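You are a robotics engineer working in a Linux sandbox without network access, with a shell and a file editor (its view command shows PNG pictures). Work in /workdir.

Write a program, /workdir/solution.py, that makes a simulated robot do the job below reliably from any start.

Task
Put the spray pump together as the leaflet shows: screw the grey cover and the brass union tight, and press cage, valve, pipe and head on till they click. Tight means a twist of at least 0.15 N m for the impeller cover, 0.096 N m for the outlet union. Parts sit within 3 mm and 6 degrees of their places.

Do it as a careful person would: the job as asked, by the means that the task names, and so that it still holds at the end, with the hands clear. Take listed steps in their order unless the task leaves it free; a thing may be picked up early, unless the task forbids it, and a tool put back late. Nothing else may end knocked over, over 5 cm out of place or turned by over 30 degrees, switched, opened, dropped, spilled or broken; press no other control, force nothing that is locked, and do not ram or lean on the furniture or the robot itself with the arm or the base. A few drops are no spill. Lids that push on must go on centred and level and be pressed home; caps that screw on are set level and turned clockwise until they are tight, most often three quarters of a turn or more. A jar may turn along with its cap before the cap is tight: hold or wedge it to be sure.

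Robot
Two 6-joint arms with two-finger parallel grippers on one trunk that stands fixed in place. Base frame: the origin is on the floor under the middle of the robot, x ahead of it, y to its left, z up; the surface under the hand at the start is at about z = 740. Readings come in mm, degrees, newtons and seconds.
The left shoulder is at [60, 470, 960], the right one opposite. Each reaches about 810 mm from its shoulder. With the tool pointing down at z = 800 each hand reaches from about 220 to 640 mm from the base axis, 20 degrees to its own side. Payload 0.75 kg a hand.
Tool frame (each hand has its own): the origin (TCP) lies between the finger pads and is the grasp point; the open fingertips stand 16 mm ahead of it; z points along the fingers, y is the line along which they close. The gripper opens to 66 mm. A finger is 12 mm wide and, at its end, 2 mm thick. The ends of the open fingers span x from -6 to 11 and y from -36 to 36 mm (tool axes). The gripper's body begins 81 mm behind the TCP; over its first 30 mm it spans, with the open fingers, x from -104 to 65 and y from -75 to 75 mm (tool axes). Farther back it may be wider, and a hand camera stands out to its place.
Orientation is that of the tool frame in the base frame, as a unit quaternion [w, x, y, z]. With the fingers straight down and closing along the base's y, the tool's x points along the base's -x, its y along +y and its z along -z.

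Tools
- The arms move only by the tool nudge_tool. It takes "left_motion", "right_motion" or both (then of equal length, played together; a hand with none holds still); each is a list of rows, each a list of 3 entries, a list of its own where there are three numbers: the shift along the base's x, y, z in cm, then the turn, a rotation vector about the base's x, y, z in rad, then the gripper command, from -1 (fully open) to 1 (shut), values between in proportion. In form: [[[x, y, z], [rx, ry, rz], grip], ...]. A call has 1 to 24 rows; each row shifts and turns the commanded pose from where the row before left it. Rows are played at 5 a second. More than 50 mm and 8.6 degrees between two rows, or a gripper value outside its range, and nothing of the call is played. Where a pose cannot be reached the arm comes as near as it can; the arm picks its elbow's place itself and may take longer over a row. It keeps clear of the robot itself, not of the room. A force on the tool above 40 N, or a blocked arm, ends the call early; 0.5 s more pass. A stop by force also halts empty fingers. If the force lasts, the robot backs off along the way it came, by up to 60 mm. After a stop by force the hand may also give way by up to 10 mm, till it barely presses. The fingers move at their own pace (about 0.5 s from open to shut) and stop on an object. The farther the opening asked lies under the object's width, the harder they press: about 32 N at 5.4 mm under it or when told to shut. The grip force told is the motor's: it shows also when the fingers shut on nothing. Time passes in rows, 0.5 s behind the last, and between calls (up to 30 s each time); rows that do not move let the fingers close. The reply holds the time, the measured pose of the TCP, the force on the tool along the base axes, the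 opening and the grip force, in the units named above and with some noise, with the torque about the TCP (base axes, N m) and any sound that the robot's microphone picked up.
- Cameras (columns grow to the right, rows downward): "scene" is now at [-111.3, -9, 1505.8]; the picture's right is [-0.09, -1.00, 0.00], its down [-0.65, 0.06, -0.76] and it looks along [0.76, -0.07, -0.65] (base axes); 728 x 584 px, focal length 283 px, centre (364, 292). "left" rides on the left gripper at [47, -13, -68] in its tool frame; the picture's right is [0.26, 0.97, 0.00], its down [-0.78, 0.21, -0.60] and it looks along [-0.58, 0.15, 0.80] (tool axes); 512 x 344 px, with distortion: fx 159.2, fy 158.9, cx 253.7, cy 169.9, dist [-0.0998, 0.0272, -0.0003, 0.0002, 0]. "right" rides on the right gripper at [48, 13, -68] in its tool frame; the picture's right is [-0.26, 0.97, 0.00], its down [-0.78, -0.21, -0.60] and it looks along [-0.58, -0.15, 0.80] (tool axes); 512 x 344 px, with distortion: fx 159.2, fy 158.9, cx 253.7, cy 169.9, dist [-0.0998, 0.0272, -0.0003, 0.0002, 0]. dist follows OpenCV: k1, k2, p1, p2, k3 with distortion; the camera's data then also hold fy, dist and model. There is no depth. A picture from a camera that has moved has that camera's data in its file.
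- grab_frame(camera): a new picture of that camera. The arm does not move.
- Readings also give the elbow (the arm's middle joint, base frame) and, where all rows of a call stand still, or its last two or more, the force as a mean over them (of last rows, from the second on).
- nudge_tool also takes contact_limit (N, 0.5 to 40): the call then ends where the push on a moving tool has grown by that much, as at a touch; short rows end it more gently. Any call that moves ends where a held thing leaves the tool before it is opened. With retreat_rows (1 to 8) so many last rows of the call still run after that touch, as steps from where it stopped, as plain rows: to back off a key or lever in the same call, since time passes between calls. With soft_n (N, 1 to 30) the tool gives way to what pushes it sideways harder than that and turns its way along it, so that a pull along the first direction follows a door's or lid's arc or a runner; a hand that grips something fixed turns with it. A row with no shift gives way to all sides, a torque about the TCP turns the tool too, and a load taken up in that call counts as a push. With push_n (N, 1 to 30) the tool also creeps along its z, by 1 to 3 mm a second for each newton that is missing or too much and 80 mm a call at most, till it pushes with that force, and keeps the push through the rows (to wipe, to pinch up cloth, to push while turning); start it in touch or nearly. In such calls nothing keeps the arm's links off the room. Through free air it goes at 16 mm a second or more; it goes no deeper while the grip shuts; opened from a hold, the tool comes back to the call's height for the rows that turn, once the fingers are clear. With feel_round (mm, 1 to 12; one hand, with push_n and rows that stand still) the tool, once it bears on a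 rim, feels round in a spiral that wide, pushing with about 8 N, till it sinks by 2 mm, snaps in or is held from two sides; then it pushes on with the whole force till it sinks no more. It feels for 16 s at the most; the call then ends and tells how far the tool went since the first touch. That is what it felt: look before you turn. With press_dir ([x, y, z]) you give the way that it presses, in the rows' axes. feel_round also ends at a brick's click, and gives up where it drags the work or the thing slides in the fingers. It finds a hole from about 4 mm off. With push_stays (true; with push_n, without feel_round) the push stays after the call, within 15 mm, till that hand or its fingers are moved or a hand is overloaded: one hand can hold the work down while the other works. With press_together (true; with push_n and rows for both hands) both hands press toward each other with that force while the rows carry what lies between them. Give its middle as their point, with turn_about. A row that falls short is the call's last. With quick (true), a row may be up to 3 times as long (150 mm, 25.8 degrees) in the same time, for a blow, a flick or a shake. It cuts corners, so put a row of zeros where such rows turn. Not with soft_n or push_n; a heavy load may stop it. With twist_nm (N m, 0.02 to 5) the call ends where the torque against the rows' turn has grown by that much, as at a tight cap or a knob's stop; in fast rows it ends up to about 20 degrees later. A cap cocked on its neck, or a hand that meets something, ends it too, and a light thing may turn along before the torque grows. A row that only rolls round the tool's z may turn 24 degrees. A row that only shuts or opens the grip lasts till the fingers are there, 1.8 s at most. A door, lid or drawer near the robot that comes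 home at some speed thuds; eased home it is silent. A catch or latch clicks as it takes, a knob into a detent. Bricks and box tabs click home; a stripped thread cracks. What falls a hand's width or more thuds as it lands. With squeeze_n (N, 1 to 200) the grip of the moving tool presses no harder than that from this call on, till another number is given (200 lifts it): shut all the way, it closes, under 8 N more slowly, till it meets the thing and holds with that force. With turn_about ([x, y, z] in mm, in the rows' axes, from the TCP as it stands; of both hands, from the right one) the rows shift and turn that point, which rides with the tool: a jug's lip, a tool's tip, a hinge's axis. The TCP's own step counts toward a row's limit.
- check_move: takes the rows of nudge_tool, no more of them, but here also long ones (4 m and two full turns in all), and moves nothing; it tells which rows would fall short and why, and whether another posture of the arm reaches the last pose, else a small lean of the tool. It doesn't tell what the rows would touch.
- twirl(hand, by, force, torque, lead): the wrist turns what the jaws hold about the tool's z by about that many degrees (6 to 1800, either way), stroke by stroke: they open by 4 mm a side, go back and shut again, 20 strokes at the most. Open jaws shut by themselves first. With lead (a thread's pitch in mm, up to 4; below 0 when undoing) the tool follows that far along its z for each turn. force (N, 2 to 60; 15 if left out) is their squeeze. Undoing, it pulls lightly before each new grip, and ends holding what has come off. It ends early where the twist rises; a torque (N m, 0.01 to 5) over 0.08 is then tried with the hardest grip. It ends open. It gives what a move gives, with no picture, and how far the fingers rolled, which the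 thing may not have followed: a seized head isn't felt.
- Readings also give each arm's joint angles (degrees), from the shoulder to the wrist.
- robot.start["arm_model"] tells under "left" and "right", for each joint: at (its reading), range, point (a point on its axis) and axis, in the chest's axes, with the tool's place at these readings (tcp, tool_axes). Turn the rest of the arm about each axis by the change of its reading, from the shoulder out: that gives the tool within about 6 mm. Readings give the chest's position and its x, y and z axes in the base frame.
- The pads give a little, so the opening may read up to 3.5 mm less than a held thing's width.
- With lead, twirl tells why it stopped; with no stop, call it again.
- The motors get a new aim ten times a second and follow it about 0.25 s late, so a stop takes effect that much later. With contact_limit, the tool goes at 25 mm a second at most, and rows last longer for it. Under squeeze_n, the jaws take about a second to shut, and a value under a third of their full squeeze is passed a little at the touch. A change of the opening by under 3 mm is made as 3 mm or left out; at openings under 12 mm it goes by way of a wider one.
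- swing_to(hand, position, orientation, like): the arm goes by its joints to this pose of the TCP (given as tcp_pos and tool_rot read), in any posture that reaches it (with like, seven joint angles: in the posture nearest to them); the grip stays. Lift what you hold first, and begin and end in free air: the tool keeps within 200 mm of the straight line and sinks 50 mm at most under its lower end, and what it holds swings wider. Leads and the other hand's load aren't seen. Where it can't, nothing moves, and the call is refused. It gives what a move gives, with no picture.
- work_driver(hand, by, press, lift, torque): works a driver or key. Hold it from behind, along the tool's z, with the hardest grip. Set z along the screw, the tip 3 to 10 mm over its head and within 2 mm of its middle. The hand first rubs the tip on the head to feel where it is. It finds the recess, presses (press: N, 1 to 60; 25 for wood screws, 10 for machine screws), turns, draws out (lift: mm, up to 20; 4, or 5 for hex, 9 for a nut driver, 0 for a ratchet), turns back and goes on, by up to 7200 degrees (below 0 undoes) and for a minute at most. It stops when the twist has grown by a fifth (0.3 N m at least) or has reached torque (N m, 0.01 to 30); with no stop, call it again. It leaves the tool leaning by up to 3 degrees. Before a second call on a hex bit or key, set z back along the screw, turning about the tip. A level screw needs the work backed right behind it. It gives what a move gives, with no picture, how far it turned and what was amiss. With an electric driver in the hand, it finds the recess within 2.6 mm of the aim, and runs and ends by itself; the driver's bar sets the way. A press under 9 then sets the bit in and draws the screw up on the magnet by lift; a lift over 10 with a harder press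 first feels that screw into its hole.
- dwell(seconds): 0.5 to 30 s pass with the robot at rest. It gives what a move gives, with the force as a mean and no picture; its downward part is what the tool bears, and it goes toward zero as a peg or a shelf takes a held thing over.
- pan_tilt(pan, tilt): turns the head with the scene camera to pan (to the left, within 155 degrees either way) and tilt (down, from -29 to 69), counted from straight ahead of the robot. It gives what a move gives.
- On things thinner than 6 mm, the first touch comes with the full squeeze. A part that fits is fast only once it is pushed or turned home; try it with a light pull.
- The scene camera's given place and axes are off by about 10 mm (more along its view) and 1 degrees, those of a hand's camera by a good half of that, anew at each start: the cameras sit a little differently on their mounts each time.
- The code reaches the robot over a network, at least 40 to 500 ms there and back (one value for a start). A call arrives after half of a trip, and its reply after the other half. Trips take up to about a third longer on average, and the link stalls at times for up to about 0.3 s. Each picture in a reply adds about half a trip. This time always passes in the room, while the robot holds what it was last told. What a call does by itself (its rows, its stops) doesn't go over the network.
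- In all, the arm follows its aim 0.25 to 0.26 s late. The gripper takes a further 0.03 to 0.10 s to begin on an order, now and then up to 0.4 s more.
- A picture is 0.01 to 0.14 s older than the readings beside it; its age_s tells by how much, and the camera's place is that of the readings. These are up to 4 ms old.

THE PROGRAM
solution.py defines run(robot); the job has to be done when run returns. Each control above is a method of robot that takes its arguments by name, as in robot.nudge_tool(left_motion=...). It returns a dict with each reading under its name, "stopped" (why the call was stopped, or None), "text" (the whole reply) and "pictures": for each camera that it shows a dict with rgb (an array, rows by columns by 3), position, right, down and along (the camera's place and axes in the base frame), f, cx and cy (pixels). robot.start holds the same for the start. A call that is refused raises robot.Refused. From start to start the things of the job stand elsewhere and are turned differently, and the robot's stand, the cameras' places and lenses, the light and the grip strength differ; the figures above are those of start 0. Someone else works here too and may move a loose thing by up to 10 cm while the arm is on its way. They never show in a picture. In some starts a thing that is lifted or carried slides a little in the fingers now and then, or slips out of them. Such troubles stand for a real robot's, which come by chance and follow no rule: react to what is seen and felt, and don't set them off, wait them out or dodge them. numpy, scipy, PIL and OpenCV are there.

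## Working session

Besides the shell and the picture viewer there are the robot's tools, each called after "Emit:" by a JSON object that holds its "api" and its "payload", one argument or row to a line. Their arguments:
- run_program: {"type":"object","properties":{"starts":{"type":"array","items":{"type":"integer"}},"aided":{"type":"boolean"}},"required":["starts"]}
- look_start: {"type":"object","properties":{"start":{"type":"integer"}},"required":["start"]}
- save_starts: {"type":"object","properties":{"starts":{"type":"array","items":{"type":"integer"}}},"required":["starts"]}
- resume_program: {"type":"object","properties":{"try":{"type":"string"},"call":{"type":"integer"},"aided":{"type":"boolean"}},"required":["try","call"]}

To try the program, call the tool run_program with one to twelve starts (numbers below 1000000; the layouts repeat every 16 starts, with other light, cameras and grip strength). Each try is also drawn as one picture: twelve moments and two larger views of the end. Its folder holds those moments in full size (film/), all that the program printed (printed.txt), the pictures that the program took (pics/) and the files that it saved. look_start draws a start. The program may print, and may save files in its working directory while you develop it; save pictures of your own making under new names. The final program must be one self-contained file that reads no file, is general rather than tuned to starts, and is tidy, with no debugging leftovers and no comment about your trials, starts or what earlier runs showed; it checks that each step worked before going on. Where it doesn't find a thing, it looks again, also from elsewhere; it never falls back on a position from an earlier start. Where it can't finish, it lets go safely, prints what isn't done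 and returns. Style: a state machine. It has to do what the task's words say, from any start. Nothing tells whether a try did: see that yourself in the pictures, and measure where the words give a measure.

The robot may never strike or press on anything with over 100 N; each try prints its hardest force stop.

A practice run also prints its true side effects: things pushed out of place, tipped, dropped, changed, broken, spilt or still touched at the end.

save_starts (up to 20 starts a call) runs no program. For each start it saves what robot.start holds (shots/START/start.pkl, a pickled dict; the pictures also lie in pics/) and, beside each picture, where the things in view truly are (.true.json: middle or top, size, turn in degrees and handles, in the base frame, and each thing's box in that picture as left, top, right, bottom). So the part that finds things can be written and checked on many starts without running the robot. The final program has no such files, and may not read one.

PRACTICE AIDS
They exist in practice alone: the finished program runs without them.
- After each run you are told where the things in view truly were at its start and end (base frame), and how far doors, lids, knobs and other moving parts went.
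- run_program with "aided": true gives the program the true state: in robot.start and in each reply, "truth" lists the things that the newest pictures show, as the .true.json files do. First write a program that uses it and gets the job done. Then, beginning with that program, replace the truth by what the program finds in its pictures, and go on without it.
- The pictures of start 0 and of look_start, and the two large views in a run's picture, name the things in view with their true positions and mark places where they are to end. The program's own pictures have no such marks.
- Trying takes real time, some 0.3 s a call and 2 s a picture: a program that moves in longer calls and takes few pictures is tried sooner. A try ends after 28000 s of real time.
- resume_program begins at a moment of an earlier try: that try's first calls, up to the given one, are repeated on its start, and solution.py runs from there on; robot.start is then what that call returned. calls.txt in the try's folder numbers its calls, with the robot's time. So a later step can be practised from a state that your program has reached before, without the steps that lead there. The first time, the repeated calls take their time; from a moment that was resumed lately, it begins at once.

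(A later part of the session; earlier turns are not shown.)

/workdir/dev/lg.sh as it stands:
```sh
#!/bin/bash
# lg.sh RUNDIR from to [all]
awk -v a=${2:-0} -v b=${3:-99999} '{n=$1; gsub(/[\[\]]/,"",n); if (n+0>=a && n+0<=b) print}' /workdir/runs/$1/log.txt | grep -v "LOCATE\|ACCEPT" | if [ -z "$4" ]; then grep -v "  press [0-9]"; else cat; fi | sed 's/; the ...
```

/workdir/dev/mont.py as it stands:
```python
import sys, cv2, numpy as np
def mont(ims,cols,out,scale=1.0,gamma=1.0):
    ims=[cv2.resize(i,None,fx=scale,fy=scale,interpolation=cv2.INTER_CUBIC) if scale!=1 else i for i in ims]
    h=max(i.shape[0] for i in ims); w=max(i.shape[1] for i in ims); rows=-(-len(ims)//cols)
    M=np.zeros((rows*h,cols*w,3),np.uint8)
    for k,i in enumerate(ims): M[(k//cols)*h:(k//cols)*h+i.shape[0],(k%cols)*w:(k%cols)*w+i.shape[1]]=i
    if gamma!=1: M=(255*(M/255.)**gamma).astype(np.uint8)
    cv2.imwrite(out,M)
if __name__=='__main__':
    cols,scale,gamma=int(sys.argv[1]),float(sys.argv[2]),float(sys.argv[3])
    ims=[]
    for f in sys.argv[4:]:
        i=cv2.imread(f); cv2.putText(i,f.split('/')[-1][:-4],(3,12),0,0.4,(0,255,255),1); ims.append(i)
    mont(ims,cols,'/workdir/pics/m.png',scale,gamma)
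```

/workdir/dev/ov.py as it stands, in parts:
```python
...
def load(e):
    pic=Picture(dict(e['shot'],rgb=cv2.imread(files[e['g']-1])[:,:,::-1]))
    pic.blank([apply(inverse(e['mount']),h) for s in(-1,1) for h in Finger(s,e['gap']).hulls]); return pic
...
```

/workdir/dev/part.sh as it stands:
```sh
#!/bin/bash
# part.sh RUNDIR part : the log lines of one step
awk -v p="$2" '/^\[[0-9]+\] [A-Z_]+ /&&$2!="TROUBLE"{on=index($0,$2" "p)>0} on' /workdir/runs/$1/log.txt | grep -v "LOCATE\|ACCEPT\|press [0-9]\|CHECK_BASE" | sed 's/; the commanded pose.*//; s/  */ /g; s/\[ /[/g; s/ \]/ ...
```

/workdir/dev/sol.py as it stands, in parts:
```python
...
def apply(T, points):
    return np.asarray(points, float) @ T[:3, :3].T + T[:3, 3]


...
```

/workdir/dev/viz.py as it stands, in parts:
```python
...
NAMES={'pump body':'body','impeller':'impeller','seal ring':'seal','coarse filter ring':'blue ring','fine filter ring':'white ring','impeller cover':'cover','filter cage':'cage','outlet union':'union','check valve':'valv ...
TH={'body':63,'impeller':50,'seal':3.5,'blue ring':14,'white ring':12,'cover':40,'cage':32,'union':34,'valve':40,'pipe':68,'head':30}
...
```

```bash
cd /workdir; for s in 36 40 44; do echo "--$s"; dev/part.sh 047_start$s cover 170 | grep -A30 "^\[[0-9]*\] SCREW" | head -22; grep -h "^cover\|^union" runs/047_start$s/printed.txt | head -5; done
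```

```text
--36
[422] SCREW cover t=656
[461] jump body 6.2/0 est[284 7 772]/1/-99 true[280 7 771]/0/-99 body 0.75/152/2.2
[484] ! r14 the torque grew by the amount asked
[494] tighten 0.49 q5 1
[499] adopt body est[282 11 772]/0/-116 true[277 11 771]/0/-116
[501] ASSESS cover est[-0.3 0.8 56.2]/2 true[0.5 0.5 55]/0
cover: turned by 759 degrees to a twist of 0.49 N m
union: turned by 1120 degrees to a twist of 0.36 N m
--40
[334] SCREW cover t=550
[376] adopt body est[279 6 772]/0/-100 true[280 5 771]/0/-100
[387] unseen body body 0.18/174/2.3
[392] unseen body body 0.10/166/0.6
[396] unseen body body 0.12/159/0.9
[399] ! r19 the torque grew by the amount asked
[406] tighten 0.59 q5 54
[411] unseen body body 0.12/198/1.5
[413] ASSESS cover est[1.6 -0.2 55.6]/2 true[0.4 0.1 55]/0
cover: turned by 813 degrees to a twist of 0.59 N m
union: the right arm was stopped (stopped in row 8 (right hand): the held thing left the tool; the commanded pose is now the measured one)
union: the right arm was stopped (stopped in row 8 (right hand): the held thing left the tool; the commanded pose is now the measured one)
union: the right arm was stopped (stopped in row 7 (right hand): the held thing left the tool; the commanded pose is now the measured one)
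--44
[441] SCREW cover t=642
[489] jump body 3.6/0 est[282 6 772]/1/-98 true[279 10 771]/0/-97 body 0.70/157/2.2
[497] ! r19 the torque grew by the amount asked
[502] tighten 0.53 q5 60
[507] unseen body body 0.14/208/2.2
[509] ASSESS cover est[0.6 0.6 55.5]/2 true[-0.5 -0 55]/0
cover: turned by 820 degrees to a twist of 0.53 N m
union: the right arm was stopped (stopped in row 5 (right hand): the held thing left the tool; the commanded pose is now the measured one)
union: turned by 1102 degrees to a twist of 0.43 N m
```

```bash
cd /workdir; cat dev/lib.py | head -60; cat dev/tr.py; cat dev/ov.py; cat dev/viz.py | head -50
```

```text
from viz import *
import pickle,glob,json
class Run:
    def __init__(s,run):
        s.d=d='/workdir/runs/'+run; s.log=pickle.load(open(d+'/log.pkl','rb'))
        s.files=sorted([f for f in glob.glob(d+'/pics/*.png') if not f.split('/')[-1].startswith('000_')],key=lambda f:int(f.split('/')[-1].split('_')[0]))
    def at(s,c): return next(e for e in s.log if e['n']>=c)
    def pic(s,e,balance=True):
        pic=Picture(dict(e['shot'],rgb=cv2.imread(s.files[e['g']-1])[:,:,::-1]))
        pic.blank([apply(inverse(e['mount']),h) for k in(-1,1) for h in Finger(k,e['gap']).hulls])
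        if balance: pic.balance(e['cam'])
        return pic
def boxat(pic,p,half):
    u=pic.pixels(p); x0=int(np.clip(u[0]-half,0,max(0,512-2*half))); y0=int(np.clip(u[1]-half,0,max(0,344-2*half))); return (x0,y0,min(512,x0+2*half),min(344,y0+2*half))
from viz import *
import pickle,glob
np.set_printoptions(precision=2)
rows=[]
for f in sorted(glob.glob('/workdir/runs/%s/trace.pkl'%sys.argv[1])):
    try: T=pickle.load(open(f,'rb'))
    except Exception as e: continue
    for e in T:
        if e['who'].startswith('inch') and not e['stop'] and e['F'][2]<4.5:
            lead=e['c0']-e['droop']-e['q0']; dc=e['cmds'][-1]-e['c0']; dq=e['q1']-e['q0']; rows.append((lead,dc,dq))
A=np.array(rows); print(A.shape)
for j in range(5):
    lead,dc,dq=A[:,0,j],A[:,1,j],A[:,2,j]; still=np.abs(dc)<1e-3
    print('joint',j,'still n',still.sum(),'|dq| pct50/90/99',np.percentile(np.abs(dq[still]),[50,90,99]) if still.any() else '', 'along lead mean %.3f'%(dq*np.sign(lead))[still].mean() if still.any() else '')
    for name,m in (('same',~still&(dc*lead>0)),('rev',~still&(dc*lead<=0))):
        out=[]
        for lo,hi in ((0,.1),(.1,.2),(.2,.35),(.35,.6),(.6,1),(1,3)):
            k=m&(np.abs(dc)>=lo)&(np.abs(dc)<hi)
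            if k.sum()>3: out.append('%.2f>%.2f±%.2f(%d)'%(np.abs(dc[k]).mean(),(dq*np.sign(dc))[k].mean(),(dq*np.sign(dc)-np.abs(dc))[k].std(),k.sum()))
        print('   ',name,' '.join(out))
"ov.py RUN part half call [call..]: crops round a part: plain + overlay of the best fits, at the first picture from each call on"
from viz import *
import pickle,glob,json
run,name,half=sys.argv[1],sys.argv[2].replace('_',' '),int(sys.argv[3]); d='/workdir/runs/'+run
log=pickle.load(open(d+'/log.pkl','rb')); files=sorted(glob.glob(d+'/pics/*.png'))
files=[f for f in files if not f.split('/')[-1].startswith('000_')]; files.sort(key=lambda f:int(f.split('/')[-1].split('_')[0]))
ims=[]; plain='plain' in sys.argv
def load(e):
    pic=Picture(dict(e['shot'],rgb=cv2.imread(files[e['g']-1])[:,:,::-1]))
    pic.blank([apply(inverse(e['mount']),h) for s in(-1,1) for h in Finger(s,e['gap']).hulls]); return pic
for c in [int(a) for a in sys.argv[4:] if a.isdigit()]:
    e=next(e for e in log if e['n']>=c); pic=load(e); tc=inverse(e['cam'])
    Ms={n:(e['fits'][n][0] if n in e['fits'] else tc@T) for n,T in e['parts'].items()}
    for n in e['fits']: Ms.setdefault(n,e['fits'][n][0])
    u=pic.pixels(apply(Ms[name],[0,0,TH[name]/2])) if name in Ms else np.array([256,172])
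    x0=int(np.clip(u[0]-half,0,max(0,512-2*half))); y0=int(np.clip(u[1]-half,0,max(0,344-2*half))); box=(x0,y0,min(512,x0+2*half),min(344,y0+2*half))
    sc=max(1,round(170/half))
    items=[(SHAPES[n],M,[(SHAPES[m],N) for m,N in Ms.items() if m!=n]) for n,M in Ms.items() if n in e['fits']]
    a=overlay(pic,[],sc,box); b=overlay(pic,items,sc,box)
    f=e['fits'].get(name); cv2.putText(b,'%d %s'%(e['n'],'%.2f/%.0f'%f[1:3] if f else ''),(3,12),0,.45,(0,255,255),1)
    ims+=[a,b] if plain else [b]
mont(ims,4,'/workdir/pics/m.png')
import sys; sys.path.insert(0,'/workdir/dev')
from sol import *
from mont import mont
NAMES={'pump body':'body','impeller':'impeller','seal ring':'seal','coarse filter ring':'blue ring','fine filter ring':'white ring','impeller cover':'cover','filter cage':'cage','outlet union':'union','check valve':'valve','riser pipe':'pipe','spray head':'head'}
TH={'body':63,'impeller':50,'seal':3.5,'blue ring':14,'white ring':12,'cover':40,'cage':32,'union':34,'valve':40,'pipe':68,'head':30}
np.set_printoptions(precision=1,suppress=True,linewidth=200)
def tpose(t):
    "pose from truth (lying heading = yaw-90; small tilts have unknown direction)"
    n=NAMES[t['name']]; c=np.array(t['centre'],float)
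    if t['tilt']<40: R=rot_z(t['yaw'] if n=='body' else 0); 
    else: R=rot_z(t['yaw']-90)@rot_y(t['tilt'])
    if t['tilt']==0: return pose(R,[*c[:2],t['foot_top_z'][0]])
    return pose(R,c-R[:,2]*TH[n]/2)
def overlay(pic,items,scale=2,box=None,gamma=.7):
    "items: (solids,M,others)"
    im=(255*(pic.rgb[:,:,::-1].clip(0,255)/255.)**gamma).astype(np.uint8); im[pic.free<.5]=im[pic.free<.5]*.75+[50,0,0]
    x0,y0,x1,y1=box or (0,0,512,344); im=cv2.resize(im[y0:y1,x0:x1],None,fx=scale,fy=scale,interpolation=cv2.INTER_CUBIC)
    for so,M,ot in items:
        _,px,_,_,w=pic.outline(so,M,ot)
        for u,k in zip(px,w): cv2.circle(im,tuple(np.round(((u-[x0,y0]+.5)*scale-.5)*8).astype(int)),8,(0,255,0) if k>.9 else (255,0,255),-1,cv2.LINE_AA,3)
    return im
```

```bash
cd /workdir; cat > dev/spin.py <<'E'
from viz import *
import pickle
run,a,b=sys.argv[1],int(sys.argv[2]),int(sys.argv[3])
L=pickle.load(open('/workdir/runs/%s/log.pkl'%run,'rb')); T=pickle.load(open('/workdir/runs/%s/trace.pkl'%run,'rb'))
ev=[]
for e in L:
    if a<=e['n']<=b:
        t={NAMES.get(x['name']):x for x in e['truth'] or []}
        ev.append((e['n'],'  pic body %s yaw %s cover %s'%(t['body']['centre'][:2],t['body']['yaw'],(t[sys.argv[4]]['centre'],t[sys.argv[4]]['yaw']) if sys.argv[4] in t else '') if 'body' in t else ' pic'))
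for e in T:
    if a<=e['n']<=b and not e['who'].startswith('inch'): ev.append((e['n'],'%s q5 %.0f>%.0f tcp%s F%s Mz %.2f gap %.1f %s'%(e['who'],e['q0'][5],e['q1'][5],e['p1'][:3,3],e['F'],e['M'][2],e['gap'],'STOP' if e['stop'] else '')))
for n,s in sorted(ev): print(n,s)
E
cd dev; python3 spin.py 047_start40 355 412 cover
```

```text
367 roll<screw q5 -162>-162 tcp[285.5  21.6 820.4] F[-0.8  1.3  0.4] Mz 0.02 gap 65.6 
368   pic body [287.0, -1.0] yaw -91.0 cover ([287.0, 21.0, 820.0], 131.0)
369 open_to<screw q5 -162>-162 tcp[286.   21.4 819.9] F[-1.6  3.5  2. ] Mz 0.04 gap 51.5 
370 press<f q5 -162>-162 tcp[285.9  21.5 819.9] F[ 3.6 -8.9  9.8] Mz 0.02 gap 51.5 
372 roll<screw q5 -162>138 tcp[282.7  26.9 815.8] F[ 0.1 -3.4  9.3] Mz 0.09 gap 51.5 
373 press<f q5 138>138 tcp[282.7  26.9 815.9] F[-2.   2.9  0.2] Mz 0.05 gap 51.5 
374 open_to<screw q5 138>138 tcp[282.4  25.9 816. ] F[-1.   1.7 -0.1] Mz 0.03 gap 65.9 
375 roll<screw q5 138>-161 tcp[282.9  23.3 817.5] F[ 0.2 -0.7 -0.4] Mz -0.09 gap 65.9 
376   pic body [280.0, 5.0] yaw -100.0 cover ([284.0, 27.0, 818.0], -170.0)
379   pic body [280.0, 5.0] yaw -100.0 cover ([284.0, 27.0, 818.0], -170.0)
380 open_to<screw q5 -163>-163 tcp[282.8  27.  817.9] F[ 2.1 -5.8  0.8] Mz -0.01 gap 51.5 
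381 press<f q5 -163>-162 tcp[283.1  26.2 818. ] F[-0.5  1.4  3.4] Mz 0.04 gap 51.5 
383 roll<screw q5 -162>137 tcp[283.5  25.1 816.5] F[ 1.  -1.9 -0.5] Mz 0.07 gap 51.5 
384 press<f q5 137>137 tcp[284.1  24.8 816.6] F[-0.6  0.9  0.1] Mz 0.08 gap 51.5 
385 open_to<screw q5 137>138 tcp[283.2  23.8 816.6] F[0.  1.2 0.2] Mz -0.03 gap 65.9 
386 roll<screw q5 138>-161 tcp[285.   20.8 818.9] F[ 0.7 -2.4 -0.2] Mz -0.05 gap 65.9 
387   pic body [263.0, 22.0] yaw -174.0 cover ([284.0, 24.0, 817.0], -109.0)
392   pic body [263.0, 22.0] yaw -174.0 cover ([284.0, 24.0, 817.0], -109.0)
396   pic body [263.0, 22.0] yaw -174.0 cover ([284.0, 24.0, 817.0], -109.0)
397 open_to<screw q5 -162>-162 tcp[283.4  24.2 817.5] F[-0.8  1.3  0.4] Mz 0.03 gap 50.9 
398 press<f q5 -162>-162 tcp[283.3  24.2 817.4] F[ 1.8 -1.3 10. ] Mz -0.02 gap 50.9 
400 roll<screw q5 -162>47 tcp[284.8  28.8 815.6] F[-0.2  0.4  8.2] Mz -0.03 gap 50.9 STOP
401 press<f q5 47>47 tcp[284.7  28.9 815.4] F[ 4.6 -7.9 15.1] Mz 0.01 gap 50.9 
402 roll<tighten q5 47>49 tcp[284.7  29.1 815.3] F[ 2.9 -5.2 16.3] Mz 0.44 gap 50.9 
403 roll<tighten q5 49>49 tcp[284.7  29.2 815.3] F[ 2.7 -6.7 15.9] Mz 0.40 gap 50.9 
404 roll<tighten q5 49>50 tcp[284.5  29.4 815.2] F[ 1.3 -2.7 16.2] Mz 0.46 gap 50.9 
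405 roll<tighten q5 50>51 tcp[284.5  29.5 815.1] F[ 2.6 -6.4 16.4] Mz 0.33 gap 50.9 
406 roll<tighten q5 51>53 tcp[284.5  29.8 814.9] F[ 0.4 -2.5 15.8] Mz 0.59 gap 50.6 
407 press<f q5 53>53 tcp[284.7  29.8 815. ] F[-0.4  2.1  2.4] Mz 0.23 gap 50.6 
408 open_to<screw q5 53>54 tcp[284.8  29.1 815. ] F[-0.3  1.4  1.1] Mz 0.07 gap 65.6 
409 follow<move q5 54>54 tcp[282.2  33.9 841. ] F[ 0.1 -0.7 -2.9] Mz 0.02 gap 65.6 
410 follow<move q5 54>-0 tcp[283.3  40.  904.3] F[ 1.8 -4.7 -0.8] Mz -0.05 gap 65.6 
411   pic body [263.0, 26.0] yaw -175.0 cover ([285.0, 28.0, 815.0], 39.0)
412 follow<move q5 -0>105 tcp[304.4  73.8 884.2] F[ 2.3 -2.9 -1.3] Mz -0.02 gap 65.6 
```

```bash
cd /workdir; sed -i 's/| grep -v "LOCATE\\|ACCEPT/| grep -v "stops so far: [0-9]*, the hardest at [0-9]* N$\\|LOCATE\\|ACCEPT/' dev/lg.sh dev/part.sh; cat dev/lg.sh | tail -1 | cut -c1-250; grep -n "stops so far" runs/047_start45/log.txt | head -2; dev/part.sh 047_start45 valve 170 | sed -n 9,60p
```

```text
awk -v a=${2:-0} -v b=${3:-99999} '{n=$1; gsub(/[\[\]]/,"",n); if (n+0>=a && n+0<=b) print}' /workdir/runs/$1/log.txt | grep -v "stops so far: [0-9]*, the hardest at [0-9]* N$\|LOCATE\|ACCEPT" | if [ -z "$4" ]; then grep -v "  press [0-9]"; else cat;
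76:[243]     ! nudge_tool stopped in row 9 (left hand): the force on the tool passed its limit at 40 N (the readings are from after the stop); the commanded pose is now the measured one stops so far: 1, the hardest at 40 N | stopped in row 9 (left hand): the force on the tool passed its limit at 40 N (the readings are from after the s
77:[244]     ! swing_to  stops so far: 1, the hardest at 40 N
[1023] held gap 20.2 F 1.9 est[389 -211 808]/13/-60 true[390 -206 809]/11/8 pad[-0.5 0.1 20.1] axis[-51 -1 -26] valv 0.95/48/0.2
[1037] adopt valve est[386 -205 759]/2/-158 true[385 -202 760]/0/6
[1037] ASSESS valve est[386 -205 759]/2/-158 true[385 -202 760]/0/6
[1037] FETCH valve t=1812
[1037] hold right slant -10 cost 12 stage 20
[1051] took gap 20.2 F 1.6 pad[0.3 0.3 19.3] axis[10 1 -56] valv 0.72/48/0.9
[1053] held gap 19.8 F -2.6 est[383 -209 798]/2/172 true[384 -205 797]/0/22 pad[0.1 0.4 19] axis[10 1 -56] valv 0.71/46/0.4
[1053] SET_DOWN valve t=1836
[1055] held gap 19.8 F 0.6 est[388 -212 806]/0/-51 true[389 -208 804]/3/33 pad[0 0.4 18.7] axis[10 1 -56] valv 0.71/47/0.3
[1061] touch F [-3.9 -3.2 10.2] short by [-0.2 -0.4 3]
[1067] adopt valve est[390 -210 759]/3/-161 true[389 -207 760]/0/32
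[1067] ASSESS valve est[390 -210 759]/3/-161 true[389 -207 760]/0/32
[1067] FETCH valve t=1858
[1067] hold right slant -10 cost 12 stage 20
[1069] jump valve 1.2/7 est[391 -210 758]/10/-160 true[389 -207 760]/0/32 valv 0.83/73/1.3
[1084] jump valve 1.9/9 est[390 -211 758]/2/160 true[390 -207 760]/0/32 valv 0.65/48/2.5
[1084] took gap 20.5 F 2.3 pad[-1.1 -0.8 18.7] axis[0 -0 -57] valv 0.65/48/2.5
[1086] held gap 20.5 F -2.6 est[389 -212 797]/2/154 true[389 -208 799]/0/32 pad[-1.2 -1 18.1] axis[-0 -1 -57] valv 0.81/47/0.6
[1086] SET_DOWN valve t=1886
[1088] held gap 20.5 F -2.4 est[389 -211 805]/0/-46 true[389 -208 805]/2/42 pad[-1.4 -0.9 17.7] axis[-0 -1 -57] valv 0.80/47/0.4
[1100] adopt valve est[390 -210 761]/2/-135 true[390 -206 760]/0/43
[1100] ASSESS valve est[390 -210 761]/2/-135 true[390 -206 760]/0/43
[1100] FETCH valve t=1908
[1100] hold right slant 0 cost 12 stage 20
[1115] took gap 20.2 F 4.1 pad[-0.1 -0.2 17.9] axis[0 1 -57] valv 0.66/49/1.0
[1117] held gap 20.2 F -2.7 est[390 -210 799]/2/-156 true[390 -206 799]/0/43 pad[-0 -0.2 17.6] axis[0 1 -57] valv 0.67/48/0.3
[1117] SET_DOWN valve t=1932
[1119] held gap 20.2 F -0.8 est[388 -210 805]/1/2 true[388 -206 805]/3/32 pad[-0 -0.2 17.6] axis[-0 0 -57] valv 0.70/49/0.2
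[1127] touch F [-1.9 -0.3 10.6] short by [0.6 0.5 1.4]
[1133] adopt valve est[390 -210 760]/3/-142 true[390 -206 760]/0/32
[1133] ASSESS valve est[390 -210 760]/3/-142 true[390 -206 760]/0/32
[1133] FETCH valve t=1957
[1133] hold right slant 0 cost 12 stage 20
[1149] took gap 19.8 F 0.8 pad[-0.3 0.6 19] axis[-1 1 -57] valv 0.79/48/0.8
[1151] held gap 19.8 F -2.3 est[389 -211 799]/2/-154 true[389 -207 798]/0/33 pad[-0.3 0.5 18.9] axis[-1 1 -57] valv 0.76/49/0.3
[1151] SET_DOWN valve t=1981
[1153] held gap 19.8 F 0.3 est[388 -209 805]/0/-16 true[388 -205 804]/2/22 pad[-0.3 0.6 19.1] axis[-2 1 -57] valv 0.82/49/0.2
[1161] touch F [-2.6 -2.6 8.2] short by [0.3 0.1 2]
[1167] adopt valve est[391 -210 759]/3/-168 true[390 -207 760]/0/23
[1167] ASSESS valve est[391 -210 759]/3/-168 true[390 -207 760]/0/23
[1167] FETCH valve t=2006
[1167] hold right slant -10 cost 12 stage 20
[1180] took gap 19.8 F 4.3 pad[-0.9 1 18.9] axis[7 0 -57] valv 0.60/45/1.0
[1182] held gap 19.8 F -2.5 est[389 -212 797]/2/136 true[389 -208 798]/0/23 pad[-0.7 0.8 18.7] axis[8 1 -56] valv 0.76/43/0.6
[1182] SET_DOWN valve t=2029
[1184] held gap 19.8 F 0.7 est[389 -211 804]/1/103 true[389 -207 805]/1/42 pad[-0.6 0.7 18.2] axis[8 1 -56] valv 0.69/42/0.4
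[1192] touch F [-3 -1.8 8.3] short by [0.2 0 1]
[1198] adopt valve est[388 -212 761]/1/-157 true[389 -208 760]/0/42
[1198] ASSESS valve est[388 -212 761]/1/-157 true[389 -208 760]/0/42
[1198] FETCH valve t=2054
[1198] hold right slant -10 cost 12 stage 20
[1200] jump valve 3.4/10 est[390 -211 758]/11/-157 true[389 -208 760]/0/42 valv 0.82/74/1.8
```

```bash
cd /workdir; dev/lg.sh 047_start45 150 420 | grep -v "ASSESS\|FETCH" | head -64; grep -n "body" runs/047_start45/log.txt | grep "adopt body\|jump body" | cut -c1-130
```

```text
[151] held gap 50.2 F -0.8 est[1.1 0.3 93.4]/2 true[0.6 -0.4 92.2]/0 pad[0.7 -0.3 -0.2] axis[-12 -0 -56] seal 0.62/91/1.1 body 0.65/296/0.8
[166] jump seal 3.4/1 est[-1.5 -2.3 61.8]/3 true[-1.4 -0.4 62.2]/3 seal 0.75/91/1.4
[175] jump seal 3.2/8 est[0.7 1.8 59.9]/9 true[0.6 1.6 59.2]/8 seal 0.64/87/1.8
[175] held gap 50.2 F -1.2 est[1.1 2.3 59.5]/9 true[0.6 1.6 59.2]/8 pad[0.5 -0.1 -0.4] axis[-5 1 -57] seal 0.64/87/1.8 body 0.62/208/1.5
[178] touch F [-5.5 8.6 4.9] short by [1.4 0.5 5]
[184] PUSH seal t=330
[201] PUSH seal t=356
[219] hold left slant 0 cost 10 direct 1.0
[236] took gap 58.9 F 1.6 pad[0.6 0.1 -0.6] axis[1 -0 -57] seal 0.73/67/1.3
[238] unseen seal seal 0.45/96/1.3
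[238] TROUBLE fetch it is not in the hand
[238] RECOVER seal est[-0.8 5.6 84.7]/1 true[-1.1 -10.5 81.2]/23
[240] adopt seal est[-1 2.7 118.5]/16 true[-1.1 -10.5 115.2]/23
[240] held gap 58.2 F -5.9 est[-1 2.7 118.5]/16 true[-1.1 -10.5 115.2]/23 pad[0.8 1.6 -0.5] axis[-15 2 -55] seal 0.47/99/0.5
[242] jump seal 1.8/6 est[362 208 799]/9/-69 true[358 210 797]/2/132 seal 0.41/99/3.9
[242] held gap 58.2 F -5.1 est[362 208 799]/9/-69 true[358 210 797]/2/132 pad[0.6 -0 0.1] axis[-9 2 -56] seal 0.41/99/3.9
[243] ! stopped in row 9 (left hand): the force on the tool passed its limit at 40 N (the readings are from after the stop)
[246] CHECK_BASE seal t=426
[248] unseen body body 0.00/293/0.1
[250] unseen body body 0.01/292/0.3
[259] adopt body est[362 188 772]/0/-85 true[359 190 771]/0/-84
[263] adopt body est[363 187 772]/0/-84 true[359 190 771]/0/-84
[277] adopt cover est[474 244 770]/20/139 true[472 247 767]/17/-72
[277] adopt blue ring est[620 9 750]/1/-68 true[601 28 756]/0/92
[277] adopt pipe est[622 -310 756]/87/-56 true[596 -263 783]/0/178
[277] adopt cage est[616 256 760]/164/-83 true[608 263 762]/16/67
[277] adopt white ring est[489 240 751]/0/171 true[636 112 753]/22/-2
[287] adopt union est[554 -340 755]/100/-78 true[551 -312 762]/90/65
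[309] adopt head est[633 -380 761]/18/154 true[642 -381 755]/0/-106
[309] adopt valve est[468 -400 752]/94/0 true[472 -400 751]/90/3
[399] adopt cover est[475 244 767]/20/135 true[472 247 767]/17/-72
[399] hold left slant -10 cost 1 direct 28
[415] took gap 16.6 F 3.4 pad[0.3 -0.3 27.4] axis[10 -1 -56] cove 0.75/48/1.0
[417] held gap 16.6 F -2.8 est[475 246 806]/18/137 true[471 248 806]/17/-73 pad[0.7 0.1 27.7] axis[9 -0 -56] cove 0.85/49/0.8
[417] INSERT cover t=792
[419] held gap 16.6 F -1.5 est[0.1 -1.1 92.1]/0 true[-0.7 -0.6 92]/1 pad[0.8 0.1 27.8] axis[8 -1 -56] cove 0.85/49/0.2 body 0.78/148/1.3
8:[20]   adopt body est[ 573. -104.  771.]/0/64 true[574. -93. 771.]/0/66
15:[34]   adopt body est[574. -99. 771.]/0/66 true[574. -93. 771.]/0/66
25:[65]   adopt body est[276.   1. 772.]/0/-110 true[277.   3. 771.]/0/-110
90:[259]   adopt body est[362. 188. 772.]/0/-85 true[359. 190. 771.]/0/-84
93:[263]   adopt body est[363. 187. 772.]/0/-84 true[359. 190. 771.]/0/-84
264:[484]   jump body 3.8/0 est[357. 192. 772.]/1/-89 true[353. 192. 771.]/0/-88 body 0.75/147/2.5
```

```bash
cd /workdir; ls runs/047_start33/ck* runs/047_start37/ck*  runs/047_start40/ck* | tr '\n' ' '; dev/part.sh 047_start37 seal 170 | head -30; python3 - <<'E'
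import json
d=json.load(open('/workdir/shots/0/pics/000_scene.true.json'))
for t in (d if isinstance(d,list) else d.get('things',d)): print({k:v for k,v in t.items() if k not in('box',)})
E
```

```text
runs/047_start33/ck_110.pkl runs/047_start33/ck_183.pkl runs/047_start33/ck_33.pkl runs/047_start37/ck_1042.pkl runs/047_start37/ck_1101.pkl runs/047_start37/ck_1165.pkl runs/047_start37/ck_149.pkl runs/047_start37/ck_245.pkl runs/047_start37/ck_29.pkl runs/047_start37/ck_416.pkl runs/047_start37/ck_503.pkl runs/047_start37/ck_660.pkl runs/047_start37/ck_732.pkl runs/047_start37/ck_74.pkl runs/047_start37/ck_917.pkl runs/047_start40/ck_132.pkl runs/047_start40/ck_267.pkl runs/047_start40/ck_29.pkl runs/047_start40/ck_413.pkl runs/047_start40/ck_547.pkl runs/047_start40/ck_621.pkl runs/047_start40/ck_69.pkl runs/047_start40/ck_700.pkl [155] adopt seal est[518 187 763]/1/-161 true[517 186 763]/0/-180
[155] ASSESS seal est[518 187 763]/1/-161 true[517 186 763]/0/-180
[155] FETCH seal t=315
[155] hold left slant 0 cost 4 direct 1.0
[172] took gap 50.6 F 3.3 pad[-0.7 0.2 -0.1] axis[0 0 -57] seal 0.75/92/0.4
[174] unseen seal seal 0.35/98/3.6
[174] TROUBLE fetch it is not in the hand
[174] RECOVER seal est[516 188 799]/1/159 true[516 187 763]/0/-179
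[176] unseen seal seal 0.09/92/0.6
[184] adopt seal est[517 187 763]/1/104 true[516 187 763]/0/-179
[184] ASSESS seal est[517 187 763]/1/104 true[516 187 763]/0/-179
[184] FETCH seal t=368
[184] hold left slant 0 cost 5 direct 1.0
[202] took gap 50.4 F 3.2 pad[0.1 -0.1 1.1] axis[0 2 -57] seal 0.74/91/0.8
[204] held gap 50.2 F -2.3 est[516 187 799]/4/-166 true[514 187 797]/5/-178 pad[-0.3 -1.4 1.7] axis[-2 5 -57] seal 0.54/92/2.9
[204] INSERT seal t=397
[208] held gap 50.2 F -2.3 est[-1.5 1.9 93]/1 true[-1.6 1.3 90.2]/1 pad[-0.4 -1.8 1.1] axis[-1 6 -57] seal 0.65/93/1.2 body 0.56/261/1.8
[238] touch F [-0.5 0.2 5.2] short by [0.4 -0.6 3]
[239] held gap 49.9 F 5.2 est[1.8 0.9 60.2]/5 true[0.4 0.3 52.2]/0 pad[-1.2 -5 2.9] axis[0 5 -57] seal 0.49/86/3.5 body 0.53/232/0.8
[245] ASSESS seal est[-0.1 0.1 53.8]/3 true[0.4 -0.7 52.2]/0
{'name': 'pump body', 'centre': [536.0, -64.0, 771.0], 'size': [128.0, 72.0, 63.0], 'yaw': 121.0, 'tilt': 0, 'foot_top_z': [740.0, 803.0]}
{'name': 'impeller', 'centre': [560.0, 102.0, 774.0], 'size': [30.0, 29.0, 50.0], 'yaw': 70.0, 'tilt': 0, 'foot_top_z': [749.0, 799.0]}
{'name': 'seal ring', 'centre': [527.0, 204.0, 763.0], 'size': [51.0, 50.0, 4.0], 'yaw': -88.0, 'tilt': 0, 'foot_top_z': [761.0, 764.0]}
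{'name': 'coarse filter ring', 'centre': [634.0, 140.0, 756.0], 'size': [42.0, 40.0, 14.0], 'yaw': -131.0, 'tilt': 0, 'foot_top_z': [749.0, 763.0]}
{'name': 'fine filter ring', 'centre': [611.0, 206.0, 755.0], 'size': [42.0, 40.0, 12.0], 'yaw': -88.0, 'tilt': 0, 'foot_top_z': [749.0, 761.0]}
{'name': 'impeller cover', 'centre': [500.0, 301.0, 769.0], 'size': [52.0, 52.0, 40.0], 'yaw': 106.0, 'tilt': 0, 'foot_top_z': [749.0, 789.0]}
{'name': 'filter cage', 'centre': [627.0, 303.0, 765.0], 'size': [50.0, 50.0, 32.0], 'yaw': 150.0, 'tilt': 0, 'foot_top_z': [749.0, 780.0]}
{'name': 'outlet union', 'centre': [509.0, -301.0, 763.0], 'size': [26.0, 25.0, 34.0], 'yaw': 124.0, 'tilt': 80, 'foot_top_z': [747.0, 779.0]}
{'name': 'check valve', 'centre': [522.0, -140.0, 751.0], 'size': [22.0, 21.0, 40.0], 'yaw': 80.0, 'tilt': 90, 'foot_top_z': [736.0, 766.0]}
{'name': 'riser pipe', 'centre': [598.0, -219.0, 783.0], 'size': [17.0, 17.0, 68.0], 'yaw': -96.0, 'tilt': 0, 'foot_top_z': [749.0, 817.0]}
{'name': 'spray head', 'centre': [579.0, -268.0, 764.0], 'size': [38.0, 37.0, 30.0], 'yaw': -51.0, 'tilt': 0, 'foot_top_z': [749.0, 779.0]}
{'name': 'folded yellow t-shirt', 'centre': [570.0, 776.0, 750.0], 'size': [180.0, 199.0, 20.0], 'yaw': -91.0, 'tilt': 0, 'foot_top_z': [737.0, 762.0]}
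{'name': 'riser board', 'centre': [557.0, -253.0, 750.0], 'size': [150.0, 150.0, 20.0], 'yaw': -96.0, 'tilt': 0, 'foot_top_z': [740.0, 760.0]}
{'name': 'filter board', 'centre': [569.0, 205.0, 752.0], 'size': [240.0, 170.0, 24.0], 'yaw': -88.0, 'tilt': 0, 'foot_top_z': [740.0, 763.0]}
```

```bash
cd /workdir; python3 dev/ov.py 047_start37 seal 75 165 172 174 204 220 239 243 245 plain
```

```text
(no output)
```

View /workdir/pics/m.png

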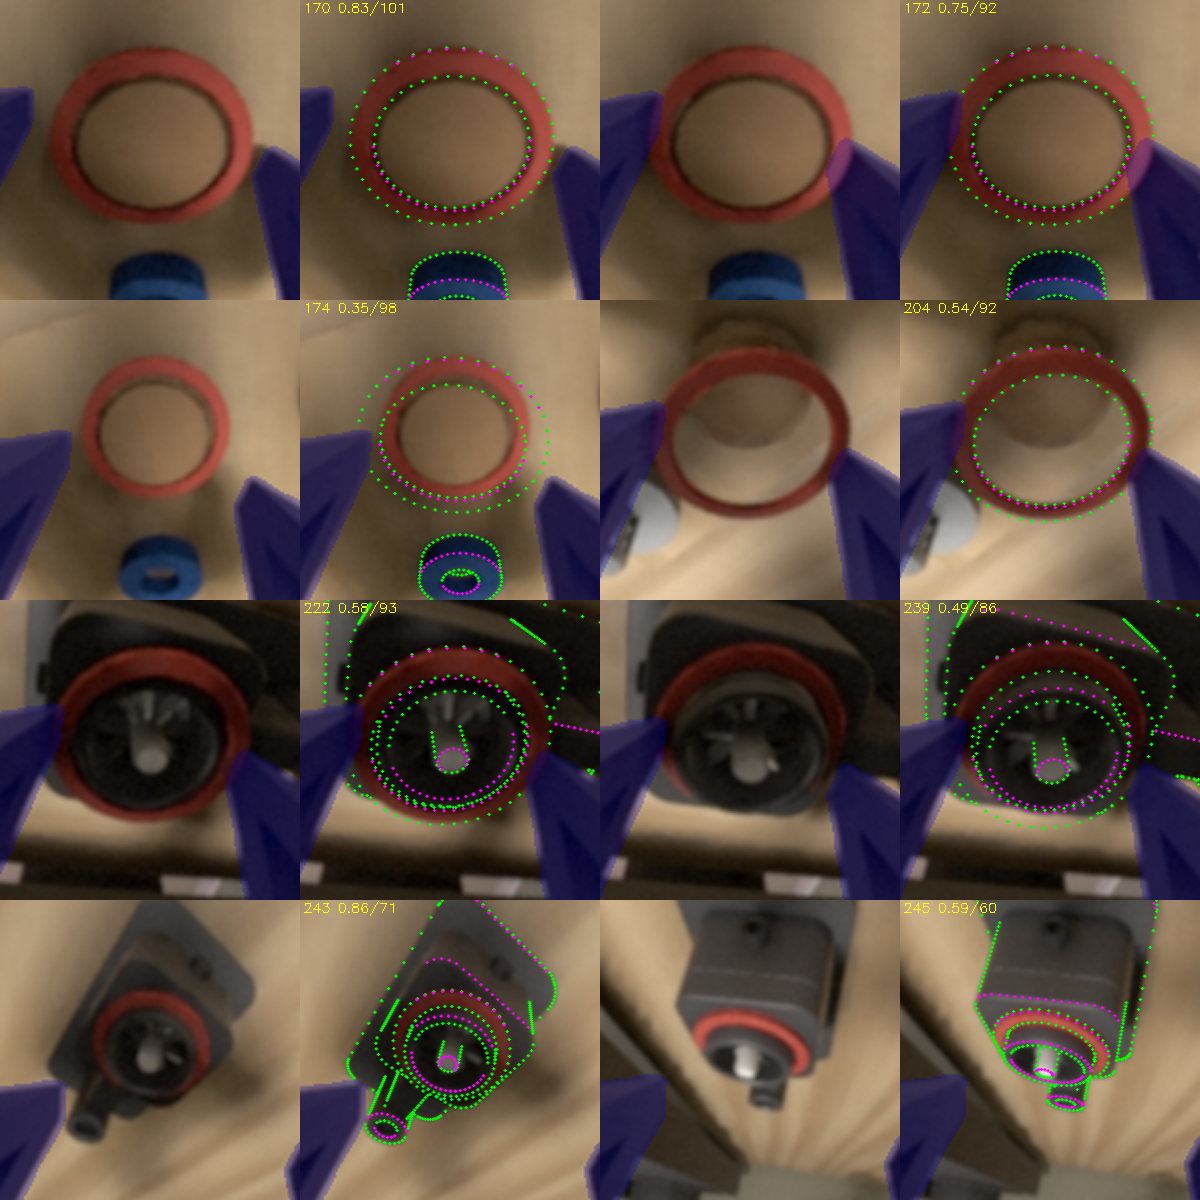

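```bash
cd /workdir; cat > dev/ev.py <<'E'
from viz import *
import pickle
run,a,b,name=sys.argv[1],int(sys.argv[2]),int(sys.argv[3]),sys.argv[4].replace('_',' ')
L=pickle.load(open('/workdir/runs/%s/log.pkl'%run,'rb')); T=pickle.load(open('/workdir/runs/%s/trace.pkl'%run,'rb'))
ev=[]
for e in L:
    if a<=e['n']<=b:
        t={NAMES.get(x['name']):x for x in e['truth'] or []}
        ev.append((e['n'],'  pic %s tilt %s size %s est %s'%(t[name]['centre'],t[name]['tilt'],t[name]['size'],apply(e['parts'][name],[0,0,TH[name]/2])) if name in t else ' pic'))
for e in T:
    if a<=e['n']<=b and (not e['who'].startswith('inch') or 'all' in sys.argv or e['stop']): ev.append((e['n'],'%s tcp%s F%s gap %.1f %s'%(e['who'],e['p1'][:3,3],e['F'],e['gap'],e['stop'][:18] if e['stop'] else '')))
for n,s in sorted(ev): print(n,s)
E
for s in 34 36 39 44; do echo "-- $s"; dev/part.sh 047_start$s seal 150 | sed -n 4,9p; done
```

```text
-- 34
[139] hold left slant 10 cost 5 direct 1.0
[155] ! r4 LEFT
[157] took gap 49.8 F 6.7 pad[-0.7 0.3 -0] axis[-9 -1 -56] seal 0.80/92/0.6
[159] unseen seal seal 0.10/92/0.9
[159] TROUBLE fetch it is not in the hand
[159] RECOVER seal est[516 192 787]/1/129 true[556 153 759]/161/-94
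-- 36
[149] hold left slant 0 cost 4 direct 1.0
[164] ! r4 LEFT
[166] took gap 49.8 F 6.6 pad[-0.1 0.1 -0.2] axis[1 -0 -57] seal 0.85/90/0.6
[168] unseen seal seal 0.14/91/0.8
[168] TROUBLE fetch it is not in the hand
[168] RECOVER seal est[515 204 788]/1/-125 true[574 133 760]/22/-57
-- 39
[149] hold left slant 0 cost 5 direct 1.0
[166] ! r4 LEFT
[168] took gap 49.8 F 7.4 pad[-0.1 0 -1.8] axis[1 1 -57] seal 0.74/89/0.2
[170] unseen seal seal 0.36/93/2.3
[170] TROUBLE fetch it is not in the hand
[170] RECOVER seal est[517 182 787]/1/-73 true[515 182 763]/7/-171
-- 44
[166] hold left slant 10 cost 5 direct 1.0
[181] ! r4 LEFT
[183] took gap 49.8 F 6.2 pad[-0 0.7 0.1] axis[-10 -0 -56] seal 0.85/91/0.5
[185] unseen seal seal 0.11/91/1.0
[185] TROUBLE fetch it is not in the hand
[185] RECOVER seal est[517 181 788]/0/-26 true[553 177 757]/15/-159
```

```bash
cd /workdir/dev; python3 ev.py 047_start34 148 162 seal all; echo; python3 ev.py 047_start36 160 170 seal all; echo; python3 ev.py 047_start37 168 175 seal all;  python3 ev.py 047_start37 198 205 seal all; python3 ov.py 047_start34 seal 90 153 157 159 161 plain
```

```text
148 inch<approach tcp[520.  188.3 781.3] F[-2.8  1.3  0. ] gap 66.0 
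149 inch<approach tcp[522.  187.3 781.1] F[-1.1  0.4  0.9] gap 66.0 
150 inch<approach tcp[522.7 188.6 779.7] F[-1.5  0.6  1.3] gap 66.0 
151 inch<approach tcp[522.3 187.7 779.3] F[-0.4  0.6  2. ] gap 66.0 
152 inch<approach tcp[522.3 188.1 776.3] F[-0.7  1.1  0.8] gap 66.0 
153 inch<approach tcp[522.2 187.9 775.1] F[0.  0.2 2.7] gap 66.0 
154   pic [517.0, 186.0, 763.0] tilt 0 size [51.0, 50.0, 4.0] est [521.4 188.1 763.1]
156 open_to<take tcp[522.  187.9 773.6] F[-0.2  0.1  6.7] gap 49.8 stopped in row 4 (
157   pic [517.0, 186.0, 763.0] tilt 0 size [51.0, 50.0, 4.0] est [521.3 188.5 763.4]
158 follow<move tcp[515.3 191.4 797.3] F[ 1.7 -0.8 -1.7] gap 49.8 
159   pic [556.0, 153.0, 759.0] tilt 161 size [51.0, 50.0, 4.0] est [515.4 191.8 787.1]
160 follow<move tcp[513.2 193.1 830.5] F[-0.4  0.5 -1.7] gap 49.8 
161   pic [556.0, 153.0, 759.0] tilt 161 size [51.0, 50.0, 4.0] est [513.1 193.4 820.2]
162 open_to<recover tcp[514.5 192.1 832.7] F[ 1.8 -1.2 -2.5] gap 58.7 

160 inch<approach tcp[523.  199.  775.8] F[0.  0.5 1. ] gap 66.1 
161 inch<approach tcp[521.7 200.4 775.7] F[-0.2  0.8  0.4] gap 66.1 
162 inch<approach tcp[521.2 199.4 772. ] F[0.2 0.6 0.5] gap 66.1 
163   pic [515.0, 202.0, 763.0] tilt 0 size [51.0, 50.0, 4.0] est [519.4 201.4 762.2]
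165 open_to<take tcp[521.3 199.4 771.9] F[0.  0.9 6.6] gap 49.8 stopped in row 4 (
166   pic [514.0, 202.0, 763.0] tilt 0 size [51.0, 50.0, 4.0] est [519.3 201.3 762.5]
167 follow<move tcp[515.7 203.3 795.1] F[ 1.7 -1.8 -2.2] gap 49.8 
168   pic [574.0, 133.0, 760.0] tilt 22 size [51.0, 50.0, 4.0] est [514.4 204.5 786.8]
169 follow<move tcp[516.8 202.7 831.5] F[ 0.3 -0.3 -2.4] gap 49.8 
170   pic [574.0, 133.0, 760.0] tilt 22 size [51.0, 50.0, 4.0] est [514.3 205.  821.8]

168 inch<approach tcp[519.6 185.6 775.3] F[-0.3  1.4  0.5] gap 66.0 
169 inch<approach tcp[519.3 185.4 773.5] F[-0.9  1.2  1.4] gap 66.0 
170   pic [517.0, 186.0, 763.0] tilt 0 size [51.0, 50.0, 4.0] est [517.8 186.6 762.6]
171 open_to<take tcp[519.  185.2 772.9] F[-1.3  1.6  3.3] gap 50.6 
172   pic [517.0, 186.0, 763.0] tilt 0 size [51.0, 50.0, 4.0] est [517.5 186.8 762.7]
173 follow<move tcp[516.8 186.  808.3] F[-0.3 -0.1 -2.2] gap 49.9 
174   pic [516.0, 187.0, 763.0] tilt 0 size [51.0, 50.0, 4.0] est [515.5 188.5 798.6]
175 follow<move tcp[516.  187.  842.7] F[ 1.3  0.  -2.9] gap 49.9 
198 inch<approach tcp[514.  191.4 775.6] F[-3.4  2.6  1.3] gap 66.0 
199 inch<approach tcp[514.5 189.9 774.9] F[-3.2  1.6  1.4] gap 66.0 
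200   pic [516.0, 187.0, 763.0] tilt 0 size [51.0, 50.0, 4.0] est [516.7 187.4 762.7]
201 open_to<take tcp[516.  189.2 774.3] F[-1.8  0.6  3.2] gap 50.4 
202   pic [517.0, 186.0, 763.0] tilt 0 size [51.0, 50.0, 4.0] est [516.9 188.  763. ]
203 follow<move tcp[513.3 190.7 809.6] F[ 0.5 -0.7 -2.3] gap 50.2 
204   pic [514.0, 187.0, 797.0] tilt 5 size [51.0, 50.0, 4.0] est [514.6 188.7 798.8]
```

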